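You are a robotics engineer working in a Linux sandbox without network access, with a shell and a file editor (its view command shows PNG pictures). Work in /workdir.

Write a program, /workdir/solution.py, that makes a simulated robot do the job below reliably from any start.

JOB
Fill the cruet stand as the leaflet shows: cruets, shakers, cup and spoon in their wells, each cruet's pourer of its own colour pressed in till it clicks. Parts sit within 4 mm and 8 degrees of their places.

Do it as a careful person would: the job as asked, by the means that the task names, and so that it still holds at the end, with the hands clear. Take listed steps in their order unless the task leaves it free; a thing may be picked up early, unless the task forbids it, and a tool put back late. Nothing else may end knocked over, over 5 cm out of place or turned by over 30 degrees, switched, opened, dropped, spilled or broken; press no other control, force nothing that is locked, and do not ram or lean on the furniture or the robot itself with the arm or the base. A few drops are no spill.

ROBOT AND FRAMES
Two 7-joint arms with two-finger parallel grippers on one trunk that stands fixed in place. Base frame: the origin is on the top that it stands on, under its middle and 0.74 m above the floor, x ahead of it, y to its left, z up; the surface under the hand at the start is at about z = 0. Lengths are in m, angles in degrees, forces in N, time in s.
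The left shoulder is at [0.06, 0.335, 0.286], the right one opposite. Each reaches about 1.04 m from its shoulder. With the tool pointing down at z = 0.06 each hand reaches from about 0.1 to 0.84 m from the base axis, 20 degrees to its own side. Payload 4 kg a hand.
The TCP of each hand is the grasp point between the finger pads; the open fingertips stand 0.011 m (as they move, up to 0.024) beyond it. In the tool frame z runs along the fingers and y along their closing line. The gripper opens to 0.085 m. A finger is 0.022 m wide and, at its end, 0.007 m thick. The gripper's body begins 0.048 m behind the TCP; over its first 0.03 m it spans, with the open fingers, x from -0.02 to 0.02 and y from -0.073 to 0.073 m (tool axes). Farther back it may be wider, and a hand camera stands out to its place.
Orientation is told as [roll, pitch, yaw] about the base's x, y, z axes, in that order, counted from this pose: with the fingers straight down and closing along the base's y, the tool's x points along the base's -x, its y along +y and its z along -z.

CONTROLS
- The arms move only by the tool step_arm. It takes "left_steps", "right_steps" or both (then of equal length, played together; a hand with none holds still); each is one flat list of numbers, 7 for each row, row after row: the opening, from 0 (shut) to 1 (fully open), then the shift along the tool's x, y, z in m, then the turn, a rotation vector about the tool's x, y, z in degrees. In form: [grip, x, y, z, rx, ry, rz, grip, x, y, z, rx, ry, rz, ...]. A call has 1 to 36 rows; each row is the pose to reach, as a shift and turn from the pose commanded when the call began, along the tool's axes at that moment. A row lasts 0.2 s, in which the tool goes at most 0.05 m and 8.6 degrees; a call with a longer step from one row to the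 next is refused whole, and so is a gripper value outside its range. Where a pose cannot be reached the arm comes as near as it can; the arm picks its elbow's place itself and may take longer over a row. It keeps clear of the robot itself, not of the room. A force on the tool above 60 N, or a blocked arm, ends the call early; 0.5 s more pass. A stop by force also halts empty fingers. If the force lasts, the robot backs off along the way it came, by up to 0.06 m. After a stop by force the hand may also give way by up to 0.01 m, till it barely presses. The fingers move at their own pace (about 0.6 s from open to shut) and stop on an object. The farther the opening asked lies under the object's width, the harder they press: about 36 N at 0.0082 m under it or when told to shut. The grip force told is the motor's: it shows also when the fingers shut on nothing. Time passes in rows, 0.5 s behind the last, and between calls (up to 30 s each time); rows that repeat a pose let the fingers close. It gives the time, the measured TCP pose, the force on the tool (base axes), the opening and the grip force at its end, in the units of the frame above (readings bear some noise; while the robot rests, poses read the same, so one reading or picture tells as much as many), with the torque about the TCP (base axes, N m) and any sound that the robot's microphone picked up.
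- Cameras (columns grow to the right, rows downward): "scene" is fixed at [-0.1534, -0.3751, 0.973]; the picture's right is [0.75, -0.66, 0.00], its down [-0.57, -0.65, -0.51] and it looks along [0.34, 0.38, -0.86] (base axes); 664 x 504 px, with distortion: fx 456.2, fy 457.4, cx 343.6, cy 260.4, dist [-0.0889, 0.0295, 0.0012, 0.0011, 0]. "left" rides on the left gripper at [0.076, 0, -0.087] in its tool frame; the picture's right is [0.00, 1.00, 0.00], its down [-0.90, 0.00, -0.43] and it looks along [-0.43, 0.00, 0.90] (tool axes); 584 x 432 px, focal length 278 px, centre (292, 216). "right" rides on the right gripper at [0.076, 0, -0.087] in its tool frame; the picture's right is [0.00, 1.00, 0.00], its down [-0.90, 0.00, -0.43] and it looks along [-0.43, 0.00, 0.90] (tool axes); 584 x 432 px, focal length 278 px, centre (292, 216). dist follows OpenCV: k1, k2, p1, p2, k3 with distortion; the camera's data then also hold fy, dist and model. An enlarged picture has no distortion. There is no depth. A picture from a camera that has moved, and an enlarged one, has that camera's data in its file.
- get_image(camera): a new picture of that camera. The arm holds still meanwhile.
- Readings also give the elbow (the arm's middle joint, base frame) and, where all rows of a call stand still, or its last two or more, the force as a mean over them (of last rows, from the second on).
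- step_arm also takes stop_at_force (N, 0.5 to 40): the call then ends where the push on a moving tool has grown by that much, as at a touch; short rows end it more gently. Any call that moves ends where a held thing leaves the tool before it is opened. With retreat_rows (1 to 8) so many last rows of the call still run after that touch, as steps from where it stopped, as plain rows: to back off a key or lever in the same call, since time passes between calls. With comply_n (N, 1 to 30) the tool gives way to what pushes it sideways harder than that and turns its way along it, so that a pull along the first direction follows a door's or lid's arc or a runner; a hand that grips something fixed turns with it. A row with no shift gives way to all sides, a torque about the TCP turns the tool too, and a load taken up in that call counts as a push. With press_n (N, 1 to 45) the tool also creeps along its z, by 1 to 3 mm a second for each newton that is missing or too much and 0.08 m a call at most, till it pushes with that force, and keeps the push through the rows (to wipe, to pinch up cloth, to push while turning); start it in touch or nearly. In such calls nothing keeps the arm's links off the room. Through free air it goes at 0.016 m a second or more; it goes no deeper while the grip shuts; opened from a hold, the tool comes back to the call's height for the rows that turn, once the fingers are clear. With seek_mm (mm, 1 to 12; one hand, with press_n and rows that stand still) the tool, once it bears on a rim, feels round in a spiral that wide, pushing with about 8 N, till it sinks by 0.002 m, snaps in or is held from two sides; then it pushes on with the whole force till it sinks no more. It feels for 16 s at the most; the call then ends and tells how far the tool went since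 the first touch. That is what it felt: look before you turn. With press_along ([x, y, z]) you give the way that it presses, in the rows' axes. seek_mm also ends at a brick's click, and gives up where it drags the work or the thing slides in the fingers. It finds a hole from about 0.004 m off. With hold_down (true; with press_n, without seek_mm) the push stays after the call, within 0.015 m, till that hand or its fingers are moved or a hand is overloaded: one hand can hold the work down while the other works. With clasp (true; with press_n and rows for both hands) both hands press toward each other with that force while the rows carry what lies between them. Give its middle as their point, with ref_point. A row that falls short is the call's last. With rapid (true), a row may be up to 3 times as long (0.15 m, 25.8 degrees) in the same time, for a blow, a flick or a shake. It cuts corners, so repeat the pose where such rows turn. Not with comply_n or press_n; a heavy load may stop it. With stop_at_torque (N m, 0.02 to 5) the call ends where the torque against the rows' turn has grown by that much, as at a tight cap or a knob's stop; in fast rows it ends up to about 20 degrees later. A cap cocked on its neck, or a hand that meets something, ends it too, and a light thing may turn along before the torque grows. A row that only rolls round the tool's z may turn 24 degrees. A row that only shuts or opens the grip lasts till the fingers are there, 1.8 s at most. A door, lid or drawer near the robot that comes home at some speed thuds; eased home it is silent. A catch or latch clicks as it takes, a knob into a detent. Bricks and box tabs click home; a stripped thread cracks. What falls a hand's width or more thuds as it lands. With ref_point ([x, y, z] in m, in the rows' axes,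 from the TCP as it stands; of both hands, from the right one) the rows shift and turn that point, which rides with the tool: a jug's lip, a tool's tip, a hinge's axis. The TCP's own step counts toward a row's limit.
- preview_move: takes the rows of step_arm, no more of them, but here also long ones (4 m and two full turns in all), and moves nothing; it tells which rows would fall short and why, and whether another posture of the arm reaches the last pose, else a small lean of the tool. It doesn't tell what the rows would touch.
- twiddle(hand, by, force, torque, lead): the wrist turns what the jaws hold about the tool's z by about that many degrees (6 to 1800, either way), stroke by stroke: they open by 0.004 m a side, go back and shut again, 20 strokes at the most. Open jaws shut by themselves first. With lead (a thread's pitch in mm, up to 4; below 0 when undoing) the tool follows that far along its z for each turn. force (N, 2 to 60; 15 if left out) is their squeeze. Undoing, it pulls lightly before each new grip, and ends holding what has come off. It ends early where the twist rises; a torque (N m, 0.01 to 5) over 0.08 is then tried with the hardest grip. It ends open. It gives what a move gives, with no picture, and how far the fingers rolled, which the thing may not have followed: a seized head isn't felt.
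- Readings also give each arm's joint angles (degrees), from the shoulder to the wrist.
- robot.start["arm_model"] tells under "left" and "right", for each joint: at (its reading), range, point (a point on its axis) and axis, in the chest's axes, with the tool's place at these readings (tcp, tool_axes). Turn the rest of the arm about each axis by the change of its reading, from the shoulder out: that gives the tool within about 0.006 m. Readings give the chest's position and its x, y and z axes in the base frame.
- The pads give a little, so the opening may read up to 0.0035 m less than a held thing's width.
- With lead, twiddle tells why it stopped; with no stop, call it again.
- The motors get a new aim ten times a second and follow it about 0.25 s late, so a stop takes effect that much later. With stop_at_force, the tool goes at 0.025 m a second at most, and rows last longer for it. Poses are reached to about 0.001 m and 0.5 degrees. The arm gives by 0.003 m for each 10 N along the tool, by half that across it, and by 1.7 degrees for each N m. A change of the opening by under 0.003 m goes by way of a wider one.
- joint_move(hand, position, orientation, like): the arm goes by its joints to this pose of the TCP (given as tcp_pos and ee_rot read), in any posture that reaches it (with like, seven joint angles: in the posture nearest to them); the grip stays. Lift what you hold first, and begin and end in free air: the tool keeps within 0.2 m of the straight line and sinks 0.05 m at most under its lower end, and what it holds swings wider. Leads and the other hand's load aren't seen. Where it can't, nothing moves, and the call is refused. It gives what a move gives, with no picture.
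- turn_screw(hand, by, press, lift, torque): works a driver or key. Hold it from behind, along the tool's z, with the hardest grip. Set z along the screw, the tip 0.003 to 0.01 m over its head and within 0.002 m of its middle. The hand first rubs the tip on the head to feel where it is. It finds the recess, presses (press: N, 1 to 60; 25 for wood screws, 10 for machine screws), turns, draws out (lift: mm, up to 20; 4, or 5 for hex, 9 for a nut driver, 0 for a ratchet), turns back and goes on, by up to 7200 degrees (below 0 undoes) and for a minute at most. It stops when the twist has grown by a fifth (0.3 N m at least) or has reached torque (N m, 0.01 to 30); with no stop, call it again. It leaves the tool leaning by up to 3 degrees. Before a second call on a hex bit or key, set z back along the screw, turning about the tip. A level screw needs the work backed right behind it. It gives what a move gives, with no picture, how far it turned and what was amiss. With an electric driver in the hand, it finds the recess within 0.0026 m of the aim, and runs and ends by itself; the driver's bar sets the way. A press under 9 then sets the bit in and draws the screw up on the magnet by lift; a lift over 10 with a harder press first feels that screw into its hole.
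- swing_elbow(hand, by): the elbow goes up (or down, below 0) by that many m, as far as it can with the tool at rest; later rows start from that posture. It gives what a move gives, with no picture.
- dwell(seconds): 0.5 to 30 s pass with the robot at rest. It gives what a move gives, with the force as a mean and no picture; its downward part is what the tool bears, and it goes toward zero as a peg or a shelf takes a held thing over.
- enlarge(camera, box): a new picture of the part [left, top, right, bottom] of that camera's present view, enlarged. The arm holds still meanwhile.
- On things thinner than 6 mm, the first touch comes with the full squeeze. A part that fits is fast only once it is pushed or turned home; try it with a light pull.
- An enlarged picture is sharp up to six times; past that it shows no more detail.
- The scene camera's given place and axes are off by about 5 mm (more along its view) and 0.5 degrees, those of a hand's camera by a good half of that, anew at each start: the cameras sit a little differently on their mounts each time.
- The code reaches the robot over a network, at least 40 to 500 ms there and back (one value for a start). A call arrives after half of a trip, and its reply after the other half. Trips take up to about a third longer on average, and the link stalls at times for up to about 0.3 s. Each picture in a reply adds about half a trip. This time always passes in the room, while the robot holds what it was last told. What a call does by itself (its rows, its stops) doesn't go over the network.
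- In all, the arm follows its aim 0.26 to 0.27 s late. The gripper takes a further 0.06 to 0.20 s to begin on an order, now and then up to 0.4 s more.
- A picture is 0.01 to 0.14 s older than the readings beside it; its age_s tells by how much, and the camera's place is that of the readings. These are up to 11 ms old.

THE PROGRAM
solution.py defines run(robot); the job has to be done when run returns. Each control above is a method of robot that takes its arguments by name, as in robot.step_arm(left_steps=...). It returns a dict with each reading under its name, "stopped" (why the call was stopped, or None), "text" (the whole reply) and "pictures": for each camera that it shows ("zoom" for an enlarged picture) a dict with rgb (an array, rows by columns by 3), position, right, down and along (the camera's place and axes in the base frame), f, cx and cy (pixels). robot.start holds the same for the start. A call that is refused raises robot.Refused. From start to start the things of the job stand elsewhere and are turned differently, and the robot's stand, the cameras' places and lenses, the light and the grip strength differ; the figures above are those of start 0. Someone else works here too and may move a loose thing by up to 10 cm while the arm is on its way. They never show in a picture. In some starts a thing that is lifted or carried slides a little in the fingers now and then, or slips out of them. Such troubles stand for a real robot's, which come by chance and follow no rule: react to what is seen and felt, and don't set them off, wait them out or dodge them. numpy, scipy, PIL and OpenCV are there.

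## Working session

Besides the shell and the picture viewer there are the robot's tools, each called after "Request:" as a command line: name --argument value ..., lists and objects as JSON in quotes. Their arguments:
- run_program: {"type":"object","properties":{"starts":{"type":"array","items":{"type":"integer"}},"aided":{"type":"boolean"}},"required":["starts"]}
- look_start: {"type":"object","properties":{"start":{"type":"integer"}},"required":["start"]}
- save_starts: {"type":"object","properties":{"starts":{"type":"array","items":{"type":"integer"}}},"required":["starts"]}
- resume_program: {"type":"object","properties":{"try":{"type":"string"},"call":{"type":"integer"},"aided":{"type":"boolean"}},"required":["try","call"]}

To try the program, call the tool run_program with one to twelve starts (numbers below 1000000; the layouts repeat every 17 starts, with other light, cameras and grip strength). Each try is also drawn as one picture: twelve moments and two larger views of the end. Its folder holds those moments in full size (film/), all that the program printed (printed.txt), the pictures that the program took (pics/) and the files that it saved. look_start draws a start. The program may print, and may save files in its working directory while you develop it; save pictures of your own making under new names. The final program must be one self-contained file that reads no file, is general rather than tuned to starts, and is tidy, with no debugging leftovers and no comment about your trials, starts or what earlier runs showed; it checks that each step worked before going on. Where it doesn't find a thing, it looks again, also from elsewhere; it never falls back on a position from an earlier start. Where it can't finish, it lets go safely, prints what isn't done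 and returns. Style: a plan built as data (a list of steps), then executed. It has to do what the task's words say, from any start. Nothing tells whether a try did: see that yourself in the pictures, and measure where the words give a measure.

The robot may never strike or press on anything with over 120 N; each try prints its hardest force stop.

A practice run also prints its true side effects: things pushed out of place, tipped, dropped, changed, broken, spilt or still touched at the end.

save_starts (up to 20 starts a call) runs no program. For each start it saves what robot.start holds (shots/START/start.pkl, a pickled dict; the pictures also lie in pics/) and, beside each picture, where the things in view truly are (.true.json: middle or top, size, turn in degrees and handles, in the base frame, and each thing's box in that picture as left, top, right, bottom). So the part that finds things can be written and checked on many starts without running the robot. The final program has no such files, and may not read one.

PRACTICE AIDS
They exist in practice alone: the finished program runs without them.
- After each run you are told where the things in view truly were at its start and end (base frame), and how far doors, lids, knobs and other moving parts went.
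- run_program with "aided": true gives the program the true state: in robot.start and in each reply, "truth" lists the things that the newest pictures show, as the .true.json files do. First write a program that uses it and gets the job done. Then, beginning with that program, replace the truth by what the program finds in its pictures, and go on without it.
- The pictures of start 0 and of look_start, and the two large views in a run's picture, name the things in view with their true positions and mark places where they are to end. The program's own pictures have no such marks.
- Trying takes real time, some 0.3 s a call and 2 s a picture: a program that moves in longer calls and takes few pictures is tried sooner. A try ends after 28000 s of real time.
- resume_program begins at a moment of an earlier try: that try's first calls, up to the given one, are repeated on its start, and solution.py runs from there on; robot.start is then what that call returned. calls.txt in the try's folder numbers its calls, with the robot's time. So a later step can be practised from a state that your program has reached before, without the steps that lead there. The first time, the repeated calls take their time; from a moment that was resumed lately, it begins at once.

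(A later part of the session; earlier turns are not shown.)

Request:
run_program --starts '[0,1,2,3,4,6,7,9,12,14]' --aided true

```text
start 0: the program ran to its end; ended at 2737 s after 1688 calls; force stops 0; side effects: none; picture: runs/017_start0/film.png
truly, at the start (base frame, m): cruet stand middle [0.322, 0.069, 0.019], turned -93.0 degrees; oil cruet middle [0.457, 0.24, 0.071], turned 36.0 degrees; balsamic cruet middle [0.39, 0.538, 0.059], turned 90.0 degrees; lemon cruet middle [0.2, 0.432, 0.059], turned 11.0 degrees; syrup cruet middle [0.262, 0.269, 0.071], turned -105.0 degrees; steel mixing cup middle [0.193, -0.181, 0.028], turned -32.0 degrees; steel tablespoon middle [0.288, -0.117, 0.024], turned 104.0 degrees; salt shaker middle [0.306, 0.335, 0.047], turned 127.0 degrees; pepper shaker middle [0.181, 0.206, 0.035], turned -59.0 degrees; green pourer middle [0.205, -0.346, 0.029], turned 59.0 degrees; purple pourer middle [0.488, -0.341, 0.041], turned -26.0 degrees; yellow pourer middle [0.2, -0.262, 0.029], turned 152.0 degrees; orange pourer middle [0.442, -0.252, 0.041], turned 15.0 degrees; drying board middle [0.372, -0.238, 0.018], turned -90.0 degrees; leaflet middle [0.62, 0.042, 0.133], turned -92.0 degrees; bamboo board middle [0.359, 0.361, 0.006], turned -90.0 degrees
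truly, at the end (base frame, m): cruet stand middle [0.322, 0.069, 0.019], turned -93.0 degrees; oil cruet middle [0.368, 0.168, 0.073], turned -94.0 degrees; balsamic cruet middle [0.364, 0.099, 0.073], turned -93.0 degrees; lemon cruet middle [0.362, 0.034, 0.073], turned -93.0 degrees; syrup cruet middle [0.358, -0.035, 0.073], turned -93.0 degrees; steel mixing cup middle [0.291, 0.165, 0.042], turned 97.0 degrees; steel tablespoon middle [0.512, 0.161, 0.046], turned -92.0 degrees; salt shaker middle [0.291, 0.035, 0.049], turned -110.0 degrees; pepper shaker middle [0.287, -0.03, 0.049], turned -47.0 degrees; green pourer middle [0.368, 0.168, 0.147], turned 26.0 degrees; purple pourer middle [0.364, 0.099, 0.147], turned 48.0 degrees; yellow pourer middle [0.362, 0.034, 0.147], turned 102.0 degrees; orange pourer middle [0.358, -0.035, 0.147], turned 163.0 degrees
1012s no clear way for the left arm
1209s the spoon slipped out of the fingers
1489s the spoon is not to be found
2301s no way to take the spoon
2726s no place to look at the spoon from
2737s Not done: the spoon is not in its place.
truth: ['spoon 224mm t127 y1'] cpu 223 views 431

start 1: the program ran to its end; ended at 17 s after 7 calls; force stops 0; side effects: none; picture: runs/017_start1/film.png
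truly, at the start (base frame, m): cruet stand middle [0.277, -0.098, 0.019], turned 2.0 degrees; oil cruet middle [0.289, 0.386, 0.059], turned -101.0 degrees; balsamic cruet middle [0.247, 0.464, 0.022], turned -134.0 degrees; lemon cruet middle [0.14, 0.165, 0.022], turned 92.0 degrees; syrup cruet middle [0.416, 0.348, 0.059], turned 166.0 degrees; steel mixing cup middle [0.459, -0.266, 0.04], turned -154.0 degrees; steel tablespoon middle [0.32, -0.506, 0.012], turned 3.0 degrees; salt shaker middle [0.28, 0.12, 0.047], turned -151.0 degrees; pepper shaker middle [0.436, 0.175, 0.047], turned -93.0 degrees; green pourer middle [0.42, -0.552, 0.029], turned -10.0 degrees; purple pourer middle [0.223, -0.541, 0.029], turned -117.0 degrees; yellow pourer middle [0.349, -0.272, 0.025], turned -92.0 degrees; orange pourer middle [0.368, -0.295, 0.041], turned -51.0 degrees; leaflet middle [0.63, -0.084, 0.133], turned -89.0 degrees; drying board middle [0.354, -0.375, 0.018], turned -89.0 degrees; bamboo board middle [0.359, 0.198, 0.006], turned -90.0 degrees
truly, at the end (base frame, m): cruet stand middle [0.277, -0.098, 0.019], turned 2.0 degrees; oil cruet middle [0.289, 0.386, 0.059], turned -101.0 degrees; balsamic cruet middle [0.247, 0.464, 0.022], turned -134.0 degrees; lemon cruet middle [0.14, 0.165, 0.022], turned 92.0 degrees; syrup cruet middle [0.416, 0.348, 0.059], turned 166.0 degrees; steel mixing cup middle [0.459, -0.266, 0.04], turned -154.0 degrees; steel tablespoon middle [0.32, -0.506, 0.012], turned 3.0 degrees; salt shaker middle [0.28, 0.12, 0.047], turned -151.0 degrees; pepper shaker middle [0.436, 0.175, 0.047], turned -93.0 degrees; green pourer middle [0.42, -0.552, 0.029], turned -10.0 degrees; purple pourer middle [0.223, -0.541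, 0.029], turned -117.0 degrees; yellow pourer middle [0.349, -0.272, 0.025], turned -92.0 degrees; orange pourer middle [0.368, -0.295, 0.041], turned -51.0 degrees; leaflet middle [0.63, -0.084, 0.133], turned -89.0 degrees
17s no clear way for the left arm
17s Not done: the oil cruet is not in its place; the balsamic cruet is not in its place; the lemon cruet is not in
truth: ['oil cruet 460mm t0 y-103', 'balsamic cruet 524mm t90 y-136', 'lemon cruet 282mm t90 y90', 'syrup cruet 403mm t0 y164', 'green pourer 563mm t0 y-12', 'purple pourer 498mm t0 y-119', 'yellow pourer 252mm t93 y-94', 'orange pourer 265mm t0 y-53', 'salt shaker 249mm t0 y-153', 'pepper shaker 305mm t0 y-95', 'cup 303mm t0 y-156', 'spoon 396mm t75 y1'] cpu 1 views 0

start 2: the program ran to its end; ended at 13802 s after 7933 calls; force stops 9, the hardest at 87 N; side effects: none; picture: runs/017_start2/film.png
truly, at the start (base frame, m): cruet stand middle [0.34, 0.125, 0.019], turned -179.0 degrees; oil cruet middle [0.348, 0.358, 0.071], turned -35.0 degrees; balsamic cruet middle [0.26, 0.287, 0.059], turned -123.0 degrees; lemon cruet middle [0.472, 0.262, 0.059], turned 93.0 degrees; syrup cruet middle [0.256, 0.628, 0.059], turned 91.0 degrees; steel mixing cup middle [0.326, -0.134, 0.04], turned -32.0 degrees; steel tablespoon middle [0.242, -0.253, 0.008], turned 53.0 degrees; salt shaker middle [0.392, 0.435, 0.047], turned -142.0 degrees; green pourer middle [0.405, 0.019, 0.013], turned 29.0 degrees; purple pourer middle [0.408, -0.063, 0.041], turned 114.0 degrees; yellow pourer middle [0.35, -0.276, 0.029], turned 102.0 degrees; orange pourer middle [0.337, 0.007, 0.029], turned 157.0 degrees; bamboo board middle [0.356, 0.453, 0.006], turned -90.0 degrees; drying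 board middle [0.356, -0.137, 0.018], turned -90.0 degrees; leaflet middle [0.623, 0.101, 0.133], turned -92.0 degrees
truly, at the end (base frame, m): cruet stand middle [0.338, 0.13, 0.019], turned 179.0 degrees; oil cruet middle [0.241, 0.173, 0.097], turned -175.0 degrees; balsamic cruet middle [0.325, 0.259, 0.059], turned -171.0 degrees; lemon cruet middle [0.303, 0.119, 0.06], turned -54.0 degrees; syrup cruet middle [0.439, -0.14, 0.071], turned -134.0 degrees; steel mixing cup middle [0.37, -0.302, 0.026], turned 28.0 degrees; steel tablespoon middle [0.302, 0.399, 0.016], turned -8.0 degrees; salt shaker middle [0.373, -0.139, 0.029], turned 0.0 degrees; pepper shaker middle [0.441, 0.384, 0.03], turned 0.0 degrees; green pourer middle [0.405, 0.019, 0.013], turned 29.0 degrees; purple pourer middle [0.408, -0.063, 0.041], turned 114.0 degrees; yellow pourer middle [0.243, 0.075, 0.06], turned -54.0 degrees; orange pourer middle [0.284, 0.032, 0.013], turned -57.0 degrees
490s the oil cruet does not show in its seat
799s the oil cruet is not where it was
1452s the balsamic cruet does not show in its seat
1492s the balsamic cruet is not where it was
1888s the lemon cruet is not where it was
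1988s no clear way for the left arm
2301s the syrup cruet does not show in its seat
13802s Not done: the balsamic cruet is not in its place; the syrup cruet is not in its place; the green pourer is not
truth: ['oil cruet 216mm t0 y6', 'balsamic cruet 178mm t0 y10', 'lemon cruet 33mm t90 y127', 'syrup cruet 306mm t0 y47', 'green pourer 153mm t93 y-150', 'purple pourer 188mm t0 y-65', 'yellow pourer 107mm t90 y127', 'orange pourer 153mm t93 y124', 'salt shaker 308mm t90 y-179', 'pepper shaker 301mm t90 y-179', 'cup 471mm t85 y-151', 'spoon 262mm t82 y173'] cpu 1058 views 2000

start 3: the program ran to its end; ended at 1719 s after 1158 calls; force stops 0; side effects: none; picture: runs/017_start3/film.png
truly, at the start (base frame, m): cruet stand middle [0.23, 0.01, 0.019], turned -86.0 degrees; oil cruet middle [0.193, 0.358, 0.059], turned 63.0 degrees; balsamic cruet middle [0.44, 0.121, 0.059], turned 148.0 degrees; lemon cruet middle [0.439, 0.312, 0.071], turned 39.0 degrees; syrup cruet middle [0.225, 0.233, 0.071], turned 13.0 degrees; steel mixing cup middle [0.549, -0.325, 0.026], turned -68.0 degrees; steel tablespoon middle [0.41, -0.168, 0.008], turned 56.0 degrees; salt shaker middle [0.461, 0.396, 0.047], turned 137.0 degrees; pepper shaker middle [0.455, 0.236, 0.047], turned -91.0 degrees; purple pourer middle [0.341, -0.39, 0.041], turned -53.0 degrees; yellow pourer middle [0.27, -0.482, 0.013], turned 1.0 degrees; orange pourer middle [0.473, -0.146, 0.029], turned 105.0 degrees; leaflet middle [0.628, 0.0, 0.133], turned -90.0 degrees; drying board middle [0.357, -0.292, 0.018], turned -88.0 degrees
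truly, at the end (base frame, m): cruet stand middle [0.23, 0.01, 0.019], turned -86.0 degrees; oil cruet middle [0.265, 0.113, 0.073], turned -85.0 degrees; balsamic cruet middle [0.269, 0.045, 0.073], turned -84.0 degrees; lemon cruet middle [0.275, -0.02, 0.073], turned -86.0 degrees; syrup cruet middle [0.28, -0.087, 0.073], turned -85.0 degrees; steel mixing cup middle [0.188, 0.1, 0.042], turned -39.0 degrees; steel tablespoon middle [0.378, -0.238, 0.016], turned 0.0 degrees; salt shaker middle [0.203, -0.028, 0.049], turned -128.0 degrees; pepper shaker middle [0.208, -0.091, 0.049], turned 37.0 degrees; green pourer middle [0.265, 0.113, 0.147], turned 42.0 degrees; purple pourer middle [0.269, 0.045, 0.147], turned 103.0 degrees; yellow pourer middle [0.275, -0.02, 0.147], turned 137.0 degrees; orange pourer middle [0.28, -0.087, 0.147], turned 79.0 degrees
746s no clear way for the right arm
1031s the pepper shaker is not where it was
1253s the spoon is not where it was
1719s Not done: the spoon is not in its place.
truth: ['spoon 329mm t82 y86'] cpu 90 views 301

start 4: the program ran to its end; ended at 5236 s after 3278 calls; force stops 0; side effects: none; picture: runs/017_start4/film.png
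truly, at the start (base frame, m): cruet stand middle [0.316, 0.058, 0.019], turned -90.0 degrees; oil cruet middle [0.208, 0.358, 0.059], turned 100.0 degrees; balsamic cruet middle [0.163, 0.403, 0.022], turned -84.0 degrees; lemon cruet middle [0.377, 0.336, 0.071], turned -17.0 degrees; syrup cruet middle [0.277, 0.26, 0.071], turned -115.0 degrees; steel mixing cup middle [0.345, -0.169, 0.04], turned 111.0 degrees; steel tablespoon middle [0.162, -0.132, 0.004], turned 129.0 degrees; salt shaker middle [0.546, 0.363, 0.017], turned -89.0 degrees; pepper shaker middle [0.356, 0.516, 0.035], turned 158.0 degrees; green pourer middle [0.332, -0.501, 0.013], turned -91.0 degrees; purple pourer middle [0.421, 0.143, 0.029], turned -76.0 degrees; yellow pourer middle [0.215, -0.331, 0.029], turned 5.0 degrees; orange pourer middle [0.45, -0.21, 0.041], turned -105.0 degrees; leaflet middle [0.615, 0.054, 0.133], turned -91.0 degrees; drying board middle [0.356, -0.237, 0.018], turned -90.0 degrees; bamboo board middle [0.362, 0.347, 0.006], turned -88.0 degrees
truly, at the end (base frame, m): cruet stand middle [0.316, 0.058, 0.019], turned -90.0 degrees; oil cruet middle [0.357, 0.159, 0.073], turned -43.0 degrees; balsamic cruet middle [0.357, 0.092, 0.073], turned -90.0 degrees; lemon cruet middle [0.357, 0.025, 0.073], turned -90.0 degrees; syrup cruet middle [0.358, -0.041, 0.073], turned -88.0 degrees; steel mixing cup middle [0.281, 0.152, 0.042], turned 65.0 degrees; steel tablespoon middle [0.297, 0.085, 0.08], turned -90.0 degrees; salt shaker middle [0.285, 0.021, 0.049], turned 20.0 degrees; pepper shaker middle [0.286, -0.041, 0.049], turned -113.0 degrees; green pourer middle [0.357, 0.159, 0.147], turned 154.0 degrees; purple pourer middle [0.357, 0.092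, 0.147], turned 119.0 degrees; yellow pourer middle [0.357, 0.025, 0.147], turned 4.0 degrees; orange pourer middle [0.358, -0.041, 0.147], turned -103.0 degrees
696s the fingers missed the yellow pourer
889s no clear way for the right arm
1018s no room to put the green pourer
1462s the green pourer could not be put down
1905s the salt shaker is not where it was
2409s the spoon does not show in its seat
2470s no clear way for the left arm
5236s Not done: the spoon is not in its place.
truth: ['oil cruet 1mm t0 y47', 'spoon 4mm t5 y0'] cpu 375 views 782

start 6: the program ran to its end; ended at 5974 s after 4176 calls; force stops 0; side effects: ds oil on the floor; picture: runs/017_start6/film.png
truly, at the start (base frame, m): cruet stand middle [0.35, 0.039, 0.019], turned -16.0 degrees; oil cruet middle [0.257, 0.556, 0.022], turned 1.0 degrees; balsamic cruet middle [0.554, 0.353, 0.022], turned 90.0 degrees; lemon cruet middle [0.206, 0.364, 0.059], turned 126.0 degrees; syrup cruet middle [0.322, 0.413, 0.071], turned 23.0 degrees; steel mixing cup middle [0.438, -0.236, 0.04], turned 23.0 degrees; steel tablespoon middle [0.345, -0.36, 0.014], turned -9.0 degrees; salt shaker middle [0.179, 0.506, 0.018], turned -94.0 degrees; pepper shaker middle [0.187, 0.236, 0.035], turned 128.0 degrees; green pourer middle [0.438, -0.134, 0.041], turned 120.0 degrees; purple pourer middle [0.297, -0.386, 0.013], turned -43.0 degrees; yellow pourer middle [0.201, -0.372, 0.029], turned -170.0 degrees; leaflet middle [0.619, 0.03, 0.133], turned -90.0 degrees; drying board middle [0.356, -0.237, 0.018], turned -90.0 degrees; bamboo board middle [0.356, 0.353, 0.006], turned -90.0 degrees
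truly, at the end (base frame, m): cruet stand middle [0.35, 0.039, 0.019], turned -16.0 degrees; balsamic cruet middle [0.329, 0.088, 0.073], turned -16.0 degrees; lemon cruet middle [0.394, 0.07, 0.073], turned -17.0 degrees; syrup cruet middle [0.458, 0.05, 0.073], turned -15.0 degrees; steel mixing cup middle [0.25, 0.03, 0.042], turned 111.0 degrees; steel tablespoon middle [0.159, -0.26, 0.004], turned 1.0 degrees; salt shaker middle [0.375, 0.0, 0.049], turned -156.0 degrees; pepper shaker middle [0.438, -0.018, 0.049], turned 67.0 degrees; green pourer middle [0.438, -0.134, 0.041], turned 120.0 degrees; purple pourer middle [0.329, 0.088, 0.147], turned 88.0 degrees; yellow pourer middle [0.394, 0.07, 0.147], turned -159.0 degrees; orange pourer middle [0.458, 0.05, 0.147], turned 165.0 degrees
205s the oil cruet does not show in its seat
406s the oil cruet is not to be found
1220s the balsamic cruet does not show in its seat
2217s the purple pourer could not be put down
2342s no clear way for the left arm
5974s Not done: the oil cruet is not in its place; the green pourer is not in its place; the spoon is not in its pla
truth: ['oil cruet 1110mm t90 y111', 'green pourer 315mm t0 y136', 'spoon 334mm t82 y17'] cpu 351 views 963

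start 7: the program ran to its end; ended at 1026 s after 611 calls; force stops 0; side effects: none; picture: runs/017_start7/film.png
truly, at the start (base frame, m): cruet stand middle [0.308, -0.05, 0.019], turned -90.0 degrees; oil cruet middle [0.322, 0.376, 0.071], turned -121.0 degrees; balsamic cruet middle [0.558, 0.319, 0.022], turned -88.0 degrees; lemon cruet middle [0.206, 0.342, 0.059], turned 25.0 degrees; syrup cruet middle [0.453, 0.398, 0.071], turned -167.0 degrees; steel mixing cup middle [0.389, -0.488, 0.033], turned 177.0 degrees; steel tablespoon middle [0.332, -0.368, 0.016], turned 146.0 degrees; salt shaker middle [0.301, 0.116, 0.034], turned -176.0 degrees; pepper shaker middle [0.172, 0.167, 0.018], turned -85.0 degrees; green pourer middle [0.194, -0.028, 0.029], turned -140.0 degrees; purple pourer middle [0.456, 0.01, 0.029], turned 173.0 degrees; yellow pourer middle [0.439, -0.195, 0.029], turned -117.0 degrees; orange pourer middle [0.389, -0.355, 0.041], turned 40.0 degrees; drying board middle [0.347, -0.335, 0.018], turned -92.0 degrees; leaflet middle [0.613, -0.071, 0.133], turned -92.0 degrees
truly, at the end (base frame, m): cruet stand middle [0.308, -0.05, 0.019], turned -90.0 degrees; oil cruet middle [0.35, 0.051, 0.073], turned -90.0 degrees; balsamic cruet middle [0.349, -0.016, 0.073], turned -90.0 degrees; lemon cruet middle [0.351, -0.084, 0.073], turned -89.0 degrees; syrup cruet middle [0.351, -0.151, 0.073], turned -90.0 degrees; steel mixing cup middle [0.389, -0.488, 0.033], turned 177.0 degrees; steel tablespoon middle [0.332, -0.368, 0.016], turned 146.0 degrees; salt shaker middle [0.278, -0.087, 0.049], turned -131.0 degrees; pepper shaker middle [0.172, 0.166, 0.018], turned -85.0 degrees; green pourer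 middle [0.35, 0.051, 0.147], turned -110.0 degrees; purple pourer middle [0.349, -0.016, 0.147], turned 84.0 degrees; yellow pourer middle [0.351, -0.084, 0.147], turned -56.0 degrees; orange pourer middle [0.351, -0.151, 0.147], turned -108.0 degrees; bamboo board middle [0.359, 0.272, 0.006], turned -86.0 degrees
393s the lemon cruet slipped out of the fingers
946s no clear way for the right arm
1026s Not done: the pepper shaker is not in its place; the cup is not in its place; the spoon is not in its place.
truth: ['pepper shaker 335mm t90 y5', 'cup 545mm t18 y-93', 'spoon 353mm t82 y-124'] cpu 126 views 141

start 9: the program ran to its end; ended at 2389 s after 1589 calls; force stops 0; side effects: none; picture: runs/017_start9/film.png
truly, at the start (base frame, m): cruet stand middle [0.235, 0.022, 0.019], turned -91.0 degrees; oil cruet middle [0.316, 0.474, 0.059], turned 79.0 degrees; balsamic cruet middle [0.343, 0.39, 0.071], turned 67.0 degrees; lemon cruet middle [0.293, 0.203, 0.071], turned 114.0 degrees; syrup cruet middle [0.42, 0.122, 0.059], turned 10.0 degrees; steel mixing cup middle [0.285, -0.209, 0.04], turned 15.0 degrees; steel tablespoon middle [0.419, -0.207, 0.015], turned -166.0 degrees; salt shaker middle [0.156, 0.225, 0.035], turned 167.0 degrees; pepper shaker middle [0.48, 0.325, 0.017], turned -87.0 degrees; green pourer middle [0.22, -0.453, 0.029], turned -127.0 degrees; purple pourer middle [0.275, -0.356, 0.025], turned 91.0 degrees; yellow pourer middle [0.15, -0.374, 0.029], turned -99.0 degrees; orange pourer middle [0.385, -0.485, 0.013], turned -1.0 degrees; leaflet middle [0.567, 0.019, 0.133], turned -90.0 degrees; drying board middle [0.306, -0.287, 0.018], turned -90.0 degrees
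truly, at the end (base frame, m): cruet stand middle [0.242, 0.024, 0.019], turned -94.0 degrees; oil cruet middle [0.291, 0.122, 0.073], turned -96.0 degrees; balsamic cruet middle [0.286, 0.055, 0.073], turned -96.0 degrees; lemon cruet middle [0.281, -0.012, 0.073], turned -102.0 degrees; syrup cruet middle [0.277, -0.079, 0.073], turned -98.0 degrees; steel mixing cup middle [0.285, -0.209, 0.04], turned 15.0 degrees; steel tablespoon middle [0.419, -0.207, 0.015], turned -166.0 degrees; salt shaker middle [0.156, 0.225, 0.035], turned 167.0 degrees; pepper shaker middle [0.399, -0.079, 0.035], turned 154.0 degrees; green pourer middle [0.291, 0.122, 0.147], turned -118.0 degrees; purple pourer middle [0.286, 0.055, 0.147], turned -163.0 degrees; orange pourer middle [0.277, -0.079, 0.147], turned -131.0 degrees; leaflet middle [0.567, 0.019, 0.133], turned -90.0 degrees; drying board middle [0.306, -0.287, 0.018], turned -90.0 degrees; bamboo board middle [0.306, 0.303, 0.006], turned -90.0 degrees
794s the yellow pourer slipped out of the fingers
920s the yellow pourer is not to be found
1535s the yellow pourer is not where it was
1717s the fingers missed the yellow pourer
1932s no clear way for the right arm
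2342s no clear way for the left arm
2389s Not done: the yellow pourer is not in its place; the salt shaker is not in its place; the pepper shaker is not
truth: ['lemon cruet 1mm t0 y-8', 'yellow pourer 427mm t93 y7', 'salt shaker 241mm t0 y-99', 'pepper shaker 194mm t0 y-112', 'cup 337mm t0 y109', 'spoon 332mm t80 y-72'] cpu 218 views 395

start 12: the program ran to its end; ended at 2112 s after 1474 calls; force stops 0; side effects: none; picture: runs/017_start12/film.png
truly, at the start (base frame, m): cruet stand middle [0.316, -0.042, 0.019], turned -90.0 degrees; oil cruet middle [0.57, 0.293, 0.022], turned 85.0 degrees; balsamic cruet middle [0.183, 0.25, 0.059], turned 123.0 degrees; lemon cruet middle [0.448, 0.228, 0.071], turned 100.0 degrees; syrup cruet middle [0.27, 0.213, 0.071], turned 104.0 degrees; steel mixing cup middle [0.441, -0.344, 0.04], turned 83.0 degrees; steel tablespoon middle [0.4, -0.098, 0.039], turned 61.0 degrees; salt shaker middle [0.238, 0.428, 0.035], turned 45.0 degrees; pepper shaker middle [0.24, 0.326, 0.047], turned -132.0 degrees; green pourer middle [0.324, -0.451, 0.041], turned -155.0 degrees; purple pourer middle [0.467, -0.035, 0.029], turned -131.0 degrees; yellow pourer middle [0.211, -0.132, 0.029], turned 110.0 degrees; orange pourer middle [0.445, -0.253, 0.029], turned -97.0 degrees; leaflet middle [0.61, -0.031, 0.133], turned -89.0 degrees; drying board middle [0.348, -0.374, 0.018], turned -100.0 degrees; bamboo board middle [0.361, 0.237, 0.006], turned -90.0 degrees
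truly, at the end (base frame, m): cruet stand middle [0.316, -0.042, 0.019], turned -90.0 degrees; oil cruet middle [0.358, 0.059, 0.073], turned -89.0 degrees; balsamic cruet middle [0.357, -0.008, 0.073], turned -90.0 degrees; lemon cruet middle [0.357, -0.075, 0.073], turned -90.0 degrees; syrup cruet middle [0.358, -0.142, 0.073], turned -54.0 degrees; steel mixing cup middle [0.28, 0.051, 0.042], turned 174.0 degrees; steel tablespoon middle [0.377, 0.21, 0.016], turned -6.0 degrees; salt shaker middle [0.287, -0.078, 0.049], turned 19.0 degrees; pepper shaker middle [0.286, -0.141, 0.049], turned 81.0 degrees; green pourer middle [0.358, 0.059, 0.147], turned -1.0 degrees; purple pourer middle [0.357, -0.008, 0.147], turned -71.0 degrees; yellow pourer middle [0.357, -0.075, 0.147], turned 113.0 degrees; orange pourer middle [0.358, -0.142, 0.147], turned -51.0 degrees
523s the oil cruet does not show in its seat
1168s the salt shaker does not show in its seat
1379s no clear way for the left arm
1719s the spoon slipped out of the fingers
1846s the spoon is not where it was
2112s Not done: the spoon is not in its place; the label of the syrup cruet is turned away.
truth: ['syrup cruet 0mm t0 y36', 'spoon 249mm t82 y84'] cpu 104 views 374

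start 14: the program ran to its end; ended at 2763 s after 1836 calls; force stops 0; side effects: none; picture: runs/017_start14/film.png
truly, at the start (base frame, m): cruet stand middle [0.235, 0.111, 0.019], turned -87.0 degrees; oil cruet middle [0.351, 0.381, 0.071], turned 152.0 degrees; balsamic cruet middle [0.275, 0.589, 0.059], turned -76.0 degrees; lemon cruet middle [0.52, 0.604, 0.022], turned -2.0 degrees; syrup cruet middle [0.453, 0.248, 0.059], turned 0.0 degrees; steel mixing cup middle [0.199, -0.317, 0.028], turned -129.0 degrees; steel tablespoon middle [0.464, -0.236, 0.008], turned -55.0 degrees; salt shaker middle [0.168, 0.379, 0.017], turned -89.0 degrees; pepper shaker middle [0.344, 0.466, 0.047], turned -45.0 degrees; green pourer middle [0.204, -0.084, 0.029], turned 133.0 degrees; purple pourer middle [0.424, -0.33, 0.029], turned -171.0 degrees; yellow pourer middle [0.398, -0.206, 0.041], turned -141.0 degrees; orange pourer middle [0.466, -0.108, 0.041], turned -124.0 degrees; drying board middle [0.356, -0.187, 0.018], turned -90.0 degrees; leaflet middle [0.626, 0.119, 0.133], turned -89.0 degrees; bamboo board middle [0.356, 0.403, 0.006], turned -90.0 degrees
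truly, at the end (base frame, m): cruet stand middle [0.235, 0.111, 0.019], turned -87.0 degrees; oil cruet middle [0.273, 0.214, 0.073], turned -87.0 degrees; balsamic cruet middle [0.276, 0.146, 0.073], turned -88.0 degrees; lemon cruet middle [0.277, 0.08, 0.073], turned -85.0 degrees; syrup cruet middle [0.281, 0.012, 0.073], turned -88.0 degrees; steel mixing cup middle [0.195, 0.204, 0.042], turned -42.0 degrees; steel tablespoon middle [0.215, 0.136, 0.08], turned -87.0 degrees; salt shaker middle [0.206, 0.074, 0.049], turned -140.0 degrees; pepper shaker middle [0.21, 0.011, 0.049], turned -87.0 degrees; green pourer middle [0.273, 0.214, 0.147], turned -149.0 degrees; purple pourer middle [0.276, 0.146, 0.147], turned -133.0 degrees; yellow pourer middle [0.277, 0.08, 0.147], turned 91.0 degrees; orange pourer middle [0.281, 0.012, 0.147], turned 89.0 degrees
560s the purple pourer slipped out of the fingers
911s the salt shaker is not where it was
1107s the cup slipped out of the fingers
1233s no clear way for the right arm
2637s the spoon slipped out of the fingers
2640s the right arm stopped on its way: stopped (right hand): the held thing left the tool; the commanded pose is no
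2763s The cruet stand is filled.
truth: ['spoon 5mm t5 y0'] cpu 133 views 389
```

```bash
cd /workdir && du -sh runs/017* && head -150 runs/017_start2/log.txt | cut -c1-200
```

```text
269M	runs/017_start0
5.1M	runs/017_start1
231M	runs/017_start12
251M	runs/017_start14
1.3G	runs/017_start2
180M	runs/017_start3
473M	runs/017_start4
618M	runs/017_start6
97M	runs/017_start7
260M	runs/017_start9
   0.0 > survey [oil cruet..spoon]
   3.8  > overview
  74.6  < overview  = [v0..v7]  cpu0
  74.6  find_furniture [v0..v7] [0.27,stand@[340. 112.  19.] err[ -0.4 -12.5   0. ] tilt 0/0 yaw -0/-179.0]
  74.6  find_furniture [v0..v7] [0.36,drying board@[ 356. -137.   18.] err[0.1 0.3 0. ] tilt 0/0 yaw -90/-90.0]
  74.6  find_furniture [v0..v7] [0.31,bamboo board@[356. 447.   6.] err[ 0.4 -6.1  0. ] tilt 0/0 yaw -180/-90.0]
  74.6  find_furniture [v0..v7] [0.36,leaflet@[621. 104. 133.] err[-2.3  3.2 -0.5] tilt 0/0 yaw -92/-92.0]
  74.6  > calibrate [v0..v7]
 134.4  find_furniture [v0..v13] [0.44,drying board@[ 357. -137.   18.] err[0.5 0.3 0. ] tilt 0/0 yaw -90/-90.0]
 134.4  find_furniture [v0..v13] [0.38,bamboo board@[356. 452.   6.] err[ 0.3 -0.7  0. ] tilt 0/0 yaw -180/-90.0]
 134.4  find_furniture [v0..v13] [0.29,leaflet@[626. 103. 133.] err[ 2.9  2.4 -0.5] tilt 0/0 yaw -92/-92.0]
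 134.4  > search [oil cruet..spoon] [v0..v13]
 134.4   find_part [v0..v13] [0.46,oil cruet@[348. 359.  71.] err[-0.1  0.7  0. ] tilt 0/0 yaw -0/-35.0]
 134.4   find_part [v0..v13] [0.44,balsamic cruet@[260. 287.  59.] err[ 0.3 -0.1  0. ] tilt 0/0 yaw -150/-123.0]
 134.4   find_part [v0..v13] [0.39,lemon cruet@[472. 263.  59.] err[0.2 1.1 0. ] tilt 0/0 yaw -150/93.0]
 134.4   find_part [v0..v13] [0.45,syrup cruet@[255. 634.  59.] err[-1.5  6.5  0. ] tilt 0/0 yaw 0/91.0]
 134.4   find_part [v0..v13] [0.48,green pourer@[405.  18.  11.] err[ 0.  -0.6 -2. ] tilt 95/93 yaw 32/29.0]
 134.4   find_part [v0..v13] [0.40,purple pourer@[408. -63.  41.] err[0.2 0.1 0. ] tilt 0/0 yaw 120/114.0]
 134.4   find_part [v0..v13] [0.40,yellow pourer@[ 350. -276.   29.] err[0.1 0.4 0. ] tilt 0/0 yaw 89/102.0]
 134.4   find_part [v0..v13] [0.55,orange pourer@[337.   7.  29.] err[0.4 0.1 0. ] tilt 0/0 yaw 120/157.0]
 134.4   find_part [v0..v13] [0.26,salt shaker@[393. 438.  46.] err[ 0.7  3.4 -0.5] tilt 0/0 yaw -120/-142.0]
 134.4   find_part [v0..v13] [0.42,pepper shaker@[171. 447.  15.] err[-3.   5.8 -3.3] tilt 89/90 yaw 89/89.0]
 134.4   find_part [v0..v13] [0.45,cup@[ 326. -135.   40.] err[ 0.  -0.9  0. ] tilt 0/0 yaw -2/-32.0]
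 134.4   find_part [v0..v13] [0.34,spoon@[ 242. -253.    8.] err[ 0.4 -0.3 -0.2] tilt 3/87 yaw 53/53.0]
 134.4   find_part [v0..v13] [0.30,salt shaker@[393. 438.  46.] err[ 0.7  3.3 -0.5] tilt 0/0 yaw -0/-142.0]
 134.4  < search  = None 
        oil cruet@[348. 359.  71.] err[-0.1  0.7  0. ] tilt 0/0 yaw -0/-35.0
        balsamic cruet@[260. 287.  59.] err[ 0.3 -0.1  0. ] tilt 0/0 yaw -150/-123.0
        lemon cruet@[472. 263.  59.] err[0.2 1.1 0. ] tilt 0/0 yaw -150/93.0
        syrup cruet@[255. 634.  59.] err[-1.5  6.5  0. ] tilt 0/0 yaw 0/91.0
        green pourer@[405.  18.  11.] err[ 0.  -0.6 -2. ] tilt 95/93 yaw 32/29.0
        purple pourer@[408. -63.  41.] err[0.2 0.1 0. ] tilt 0/0 yaw 120/114.0
        yellow pourer@[ 350. -276.   29.] err[0.1 0.4 0. ] tilt 0/0 yaw 89/102.0
        orange pourer@[337.   7.  29.] err[0.4 0.1 0. ] tilt 0/0 yaw 120/157.0
        salt shaker@[393. 438.  46.] err[ 0.7  3.3 -0.5] tilt 0/0 yaw -0/-142.0
        pepper shaker@[171. 447.  15.] err[-3.   5.8 -3.3] tilt 89/90 yaw 89/89.0
        cup@[ 326. -135.   40.] err[ 0.  -0.9  0. ] tilt 0/0 yaw -2/-32.0
        spoon@[ 242. -253.    8.] err[ 0.4 -0.3 -0.2] tilt 3/87 yaw 53/53.0 cpu20
 134.4 > make_room [oil cruet..spoon]
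 134.4  < way balsamic cruet@[260. 287.  59.] err[ 0.3 -0.1  0. ] tilt 0/0 yaw -150/-123.0 = Pick(right c4.4 slant0 w26 z127 restNone)  cpu0
 134.4  < way lemon cruet@[472. 263.  59.] err[0.2 1.1 0. ] tilt 0/0 yaw -150/93.0 = Pick(left c3.0 slant0 w26 z127 restNone)  cpu0
 134.4  < way green pourer@[405.  18.  11.] err[ 0.  -0.6 -2. ] tilt 95/93 yaw 32/29.0 = Pick(right c10.4 slant90 w27 z22 rest[ 440. -169.   25.])  cpu1
 134.4  < way orange pourer@[337.   7.  29.] err[0.4 0.1 0. ] tilt 0/0 yaw 120/157.0 = Pick(left c1.8 slant0 w27 z39 restNone)  cpu0
 134.4 > seat .
 134.4  > bring oil cruet True
 134.4   > look oil cruet
 169.5    polish [v14,v15,v16,v17] [0.29,oil cruet@[349. 356.  71.] err[ 0.9 -2.4  0. ] tilt 0/0 yaw 0/-35.0]
 169.5    find_part [v14,v15,v16,v17] [0.34,oil cruet@[351. 355.  69.] err[ 2.6 -2.7 -1.9] tilt 2/0 yaw -0/-35.0]
 169.5    labelled [v14,v15,v16,v17] [oil cruet@[351. 355.  69.] err[ 2.6 -2.7 -1.9] tilt 2/0 yaw -36/-35.0,0.02]
 169.5    < refresh [v14,v16] = None  cpu0
 169.5   < look  = [v14,v15,v16,v17]  cpu1
 169.5   < way oil cruet@[351. 355.  69.] err[ 2.6 -2.7 -1.9] tilt 2/0 yaw -36/-35.0 = Pick(left c3.1 slant0 w26 z127 restNone)  cpu0
 169.5   > take oil cruet@[351. 355.  69.] err[ 2.6 -2.7 -1.9] tilt 2/0 yaw -36/-35.0 Pick(left c3.1 slant0 w26 z127 restNone) [v14,v15,v16,v17]
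 179.4    support oil cruet@[351. 355.  70.] err[ 3.  -2.6 -1. ] tilt 2/0 yaw -36/-35.0 [v18] 0.16
 179.4    support oil cruet@[351. 355.  70.] err[ 3.  -2.6 -1. ] tilt 2/0 yaw -36/-35.0 [v14,v15,v16,v17] 0.30
 187.2    call 92 step_arm {'stop_at_force': 5} [352.2 352.4 137.7] F [-0.8, -0.4, -0.6] w38.4  
 192.8    call 95 step_arm {'stop_at_force': 15} [352.7 352.9 182.8] F [-0.3, 0.4, -1.3] w26.8  
 192.8     load v20 best 0.24 moved [-1.9 -1.3  0.8] 1.9deg w26.8 oil cruet@[349. 354. 116.] err[ 2.2 -2.1 -0.3] tilt 2/2 yaw -36/-35.0
 192.8    < measure_load left = None  cpu0
 192.8   > put left None
 192.8    < choose_place left = [Place(c2.2 [239. 159.  14.] yaw1),[stand]]  cpu0
 203.4     support stand@[340. 120.  19.] err[-0.4 -4.5  0. ] tilt 0/0 yaw 0/-179.0 [v21] 0.19
 203.4    < check_stand [v21] = True  cpu0
 203.4     load v23 best 0.27 moved [0.7 0.1 1. ] 0.3deg w26.8 oil cruet@[240. 159. 119.] err[ 3.6 -1.2  0.2] tilt 0/3 yaw 1/2.0
 203.4    < measure_load left = None  cpu0
 203.4    > lower left P[239. 162.  14.] 0.02
 210.2     call 109 step_arm {'stop_at_force': 5} [239.2 161.3 164.2] F [-0.8, 0.4, 0.2] w26.8  STOP touch
 227.6     call 110 step_arm {'press_n': 8, 'seek_mm': 5} [243.6 165.  163.5] F [-3.2, 0.0, 5.8] w26.8  
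 228.9     call 111 step_arm {'stop_at_force': 8} [243.8 164.5 163.6] F [0.3, 0.8, 0.4] w26.8  STOP touch
 228.9    < lower  = False  cpu0
 231.1    call 112 step_arm {'stop_at_force': 15} [244.2 165.5 185. ] F [-0.4, -0.5, -1.8] w26.8  
 231.1    < choose_place left = [Place(c1.2 [239. 162.  14.] yaw0),[stand]]  cpu0
 236.2     support stand@[340. 121.  19.] err[-0.3 -4.2  0. ] tilt 0/0 yaw 0/-179.0 [v24] 0.19
 236.2    < check_stand [v24] = True  cpu0
 236.2     load v26 best 0.23 moved [-3.7 -1.6  1.8] 4.6deg w26.8 oil cruet@[236. 160. 120.] err[ 3.8 -0.7  1.1] tilt 5/3 yaw 0/0.0
 236.2    < measure_load left = None  cpu0
 236.2    > lower left P[239. 162.  14.] 0.02
 242.9     call 123 step_arm {'stop_at_force': 5} [237.9 160.9 163.9] F [0.4, 0.4, 1.4] w26.8  STOP touch
 260.2     call 124 step_arm {'press_n': 8, 'seek_mm': 5} [238.  156.3 163. ] F [2.7, 2.1, 6.2] w26.8  
 261.6     call 125 step_arm {'stop_at_force': 8} [237.7 156.4 163.1] F [0.7, -0.4, 1.4] w26.8  STOP touch
 261.6    < lower  = False  cpu0
 263.7    call 126 step_arm {'stop_at_force': 15} [237.7 157.1 183.8] F [0.2, 0.6, -1.3] w26.8  
 263.7    < choose_place left = [Place(c1.4 [360. 260.   0.] yaw150),[]]  cpu0
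 274.2     load v28 best 0.20 moved [4.6 0.2 2.6] 5.2deg w26.8 oil cruet@[364. 260. 107.] err[0.3 2.8 3.8] tilt 5/2 yaw 150/148.0
 274.2    < measure_load left = None  cpu0
 274.2    > lower left P[360. 260.   0.] 0
 280.9     call 137 step_arm {'stop_at_force': 5} [362.3 259.7 126.3] F [-0.5, -0.2, 0.6] w26.8  STOP touch
 280.9    < lower  = True  cpu0
 280.9    > let_go left
 285.8   < put  = False  cpu1
 285.8  < bring  = True  cpu3
 285.8  > bring oil cruet False
 285.8   > look oil cruet
 295.6    polish [v29,v30,v31,v32] [0.31,oil cruet@[353. 259.  59.] err[-0.3  4.5  0. ] tilt 0/0 yaw 150/149.0]
 295.6    find_part [v29,v30,v31,v32] [0.36,oil cruet@[353. 258.  59.] err[-0.1  3.7 -0.1] tilt 1/0 yaw 0/149.0]
 295.6    labelled [v29,v30,v31,v32] [oil cruet@[353. 258.  59.] err[-0.1  3.7 -0.1] tilt 1/0 yaw 58/149.0,-0.20]
 295.6     find_part [v29,v31] [0.32,salt shaker@[401. 451.  42.] err[ 9.1 16.2 -4.8] tilt 33/0 yaw 143/-142.0]
 295.6    < refresh [v29,v31] = None  cpu1
 295.6   < look  = [v29,v30,v31,v32]  cpu2
 295.6   < way oil cruet@[353. 258.  59.] err[-0.1  3.7 -0.1] tilt 1/0 yaw 58/149.0 = Pick(right c3.3 slant0 w26 z127 restNone)  cpu0
 295.6   > take oil cruet@[353. 258.  59.] err[-0.1  3.7 -0.1] tilt 1/0 yaw 58/149.0 Pick(right c3.3 slant0 w26 z127 restNone) [v29,v30,v31,v32]
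 323.4    support oil cruet@[353. 258.  59.] err[-0.2  3.6 -0. ] tilt 1/0 yaw 58/149.0 [v33] 0.23
 323.4    support oil cruet@[353. 258.  59.] err[-0.2  3.6 -0. ] tilt 1/0 yaw 58/149.0 [v29,v30,v31,v32] 0.35
 331.0    call 166 step_arm {'stop_at_force': 5} [352.6 259.1 126. ] F [0.0, -0.1, -0.2] w38.8  
 336.5    call 169 step_arm {'stop_at_force': 15} [352.5 259.5 171.6] F [-0.4, 0.2, -1.6] w26.0  
 336.5     load v34 best 0.45 moved [ 1.5 -1.5  0.7] 1.8deg w26.0 oil cruet@[354. 257. 105.] err[-0.  -0.5  0.3] tilt 2/2 yaw 58/149.0
 336.5    < measure_load right = None  cpu0
 336.5   > put right None
 336.5    < choose_place right = [Place(c1.3 [239. 162.  14.] yaw0),[stand]]  cpu0
 345.0     support stand@[340. 122.  19.] err[-0.3 -2.6  0. ] tilt 0/0 yaw 0/-179.0 [v35] 0.19
 345.0    < check_stand [v35] = True  cpu0
 345.0     load v36 best 0.48 moved [ 0.5 -0.9 -3.5] 0.6deg w25.5 oil cruet@[239. 162. 114.] err[ 0.2 -1.4  1.3] tilt 1/1 yaw 1/92.0
 345.0    < measure_load right = None  cpu0
 345.0    > lower right P[239. 164.  14.] 0.02
 351.2     call 181 step_arm {'stop_at_force': 5} [237.9 167.8 168.8] F [0.1, 0.4, -0.2] w25.5  STOP touch
 368.6     call 182 step_arm {'press_n': 8, 'seek_mm': 5} [239.7 161.7 168. ] F [2.9, 1.2, 7.3] w25.5  
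 370.1     call 183 step_arm {'stop_at_force': 8} [239.9 161.7 167.9] F [0.1, -0.9, 0.7] w25.5  STOP touch
 370.1    < lower  = False  cpu0
 372.1    call 184 step_arm {'stop_at_force': 15} [239.7 161.  184.5] F [0.2, 0.1, -2.3] w25.5  
 372.1    < choose_place right = [Place(c0.6 [239. 164.  14.] yaw0),[stand]]  cpu0
 376.8     support stand@[340. 125.  19.] err[-0.3  0.2  0. ] tilt 0/0 yaw 1/-179.0 [v37] 0.20
 376.8    < check_stand [v37] = True  cpu0
 376.8     load v38 best 0.45 moved [0.1 3.1 0.3] 3.3deg w25.5 oil cruet@[239. 167. 118.] err[-0.1 -1.3  1.2] tilt 3/2 yaw 1/93.0
 376.8    < measure_load right = None  cpu0
 376.8    > lower right P[239. 166.  14.] 0.02
 383.1     call 194 step_arm {'stop_at_force': 5} [238.6 169.9 167.5] F [0.3, -1.0, 0.5] w25.5  STOP touch
 400.4     call 195 step_arm {'press_n': 8, 'seek_mm': 5} [233.4 172.4 166.8] F [1.0, -1.4, 6.1] w25.5  
 402.0     call 196 step_arm {'stop_at_force': 8} [233.2 172.9 166.8] F [0.9, 0.1, 0.4] w25.5  STOP touch
 402.0    < lower  = False  cpu0
 404.2    call 197 step_arm {'stop_at_force': 15} [232.6 173.1 188.1] F [0.3, 0.8, -0.4] w25.5  
 404.2    < choose_place right = [Place(c2.6 [360. 260.   0.] yaw165),[]]  cpu0
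 408.6    REFUSED joint_move it found no way there; nothing moved [  5.  20. -66.  56.   8.  80. -43.] from [array([-40., -12., -98.,  64., -11.,  81., -89.])]
 420.3     load v39 best 0.43 moved [-0.  -0.3  0.8] 0.4deg w25.5 oil cruet@[360. 260. 104.] err[0.1 0.8 1.2] tilt 0/1 yaw 165/-103.0
 420.3    < measure_load right = None  cpu0
 420.3    > lower right P[360. 260.   0.] 0
 426.9     call 211 step_arm {'stop_at_force': 5} [358.2 255.2 129.2] F [0.1, -0.1, 0.1] w25.5  STOP touch
 426.9    < lower  = True  cpu0
 426.9    > let_go right
 431.8   < put  = False  cpu0
 431.8  < bring  = True  cpu3
 431.8  > bring oil cruet False
 431.8   > look oil cruet
 449.1    polish [v40,v41,v42,v43] [0.34,oil cruet@[357. 256.  59.] err[-2.6 -3.5  0. ] tilt 0/0 yaw 165/-103.0]
 449.1    find_part [v40,v41,v42,v43] [0.33,oil cruet@[357. 256.  59.] err[-2.8 -3.6  0. ] tilt 0/0 yaw -150/-103.0]
 449.1    labelled [v40,v41,v42,v43] [oil cruet@[357. 256.  59.] err[-2.6 -3.5  0. ] tilt 0/0 yaw 47/-103.0,-0.71]
 449.1    < refresh [v40,v42] = None  cpu0
 449.1   < look  = [v40,v41,v42,v43]  cpu1
 449.1   < way oil cruet@[357. 256.  59.] err[-2.6 -3.5  0. ] tilt 0/0 yaw 47/-103.0 = Pick(left c2.6 slant0 w26 z127 restNone)  cpu0
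 449.1   > take oil cruet@[357. 256.  59.] err[-2.6 -3.5  0. ] tilt 0/0 yaw 47/-103.0 Pick(left c2.6 slant0 w26 z127 restNone) [v40,v41,v42,v43]
 459.2    support oil cruet@[358. 257.  59.] err[-2.1 -3.3  0.1] tilt 1/0 yaw 47/-103.0 [v44] 0.20
```

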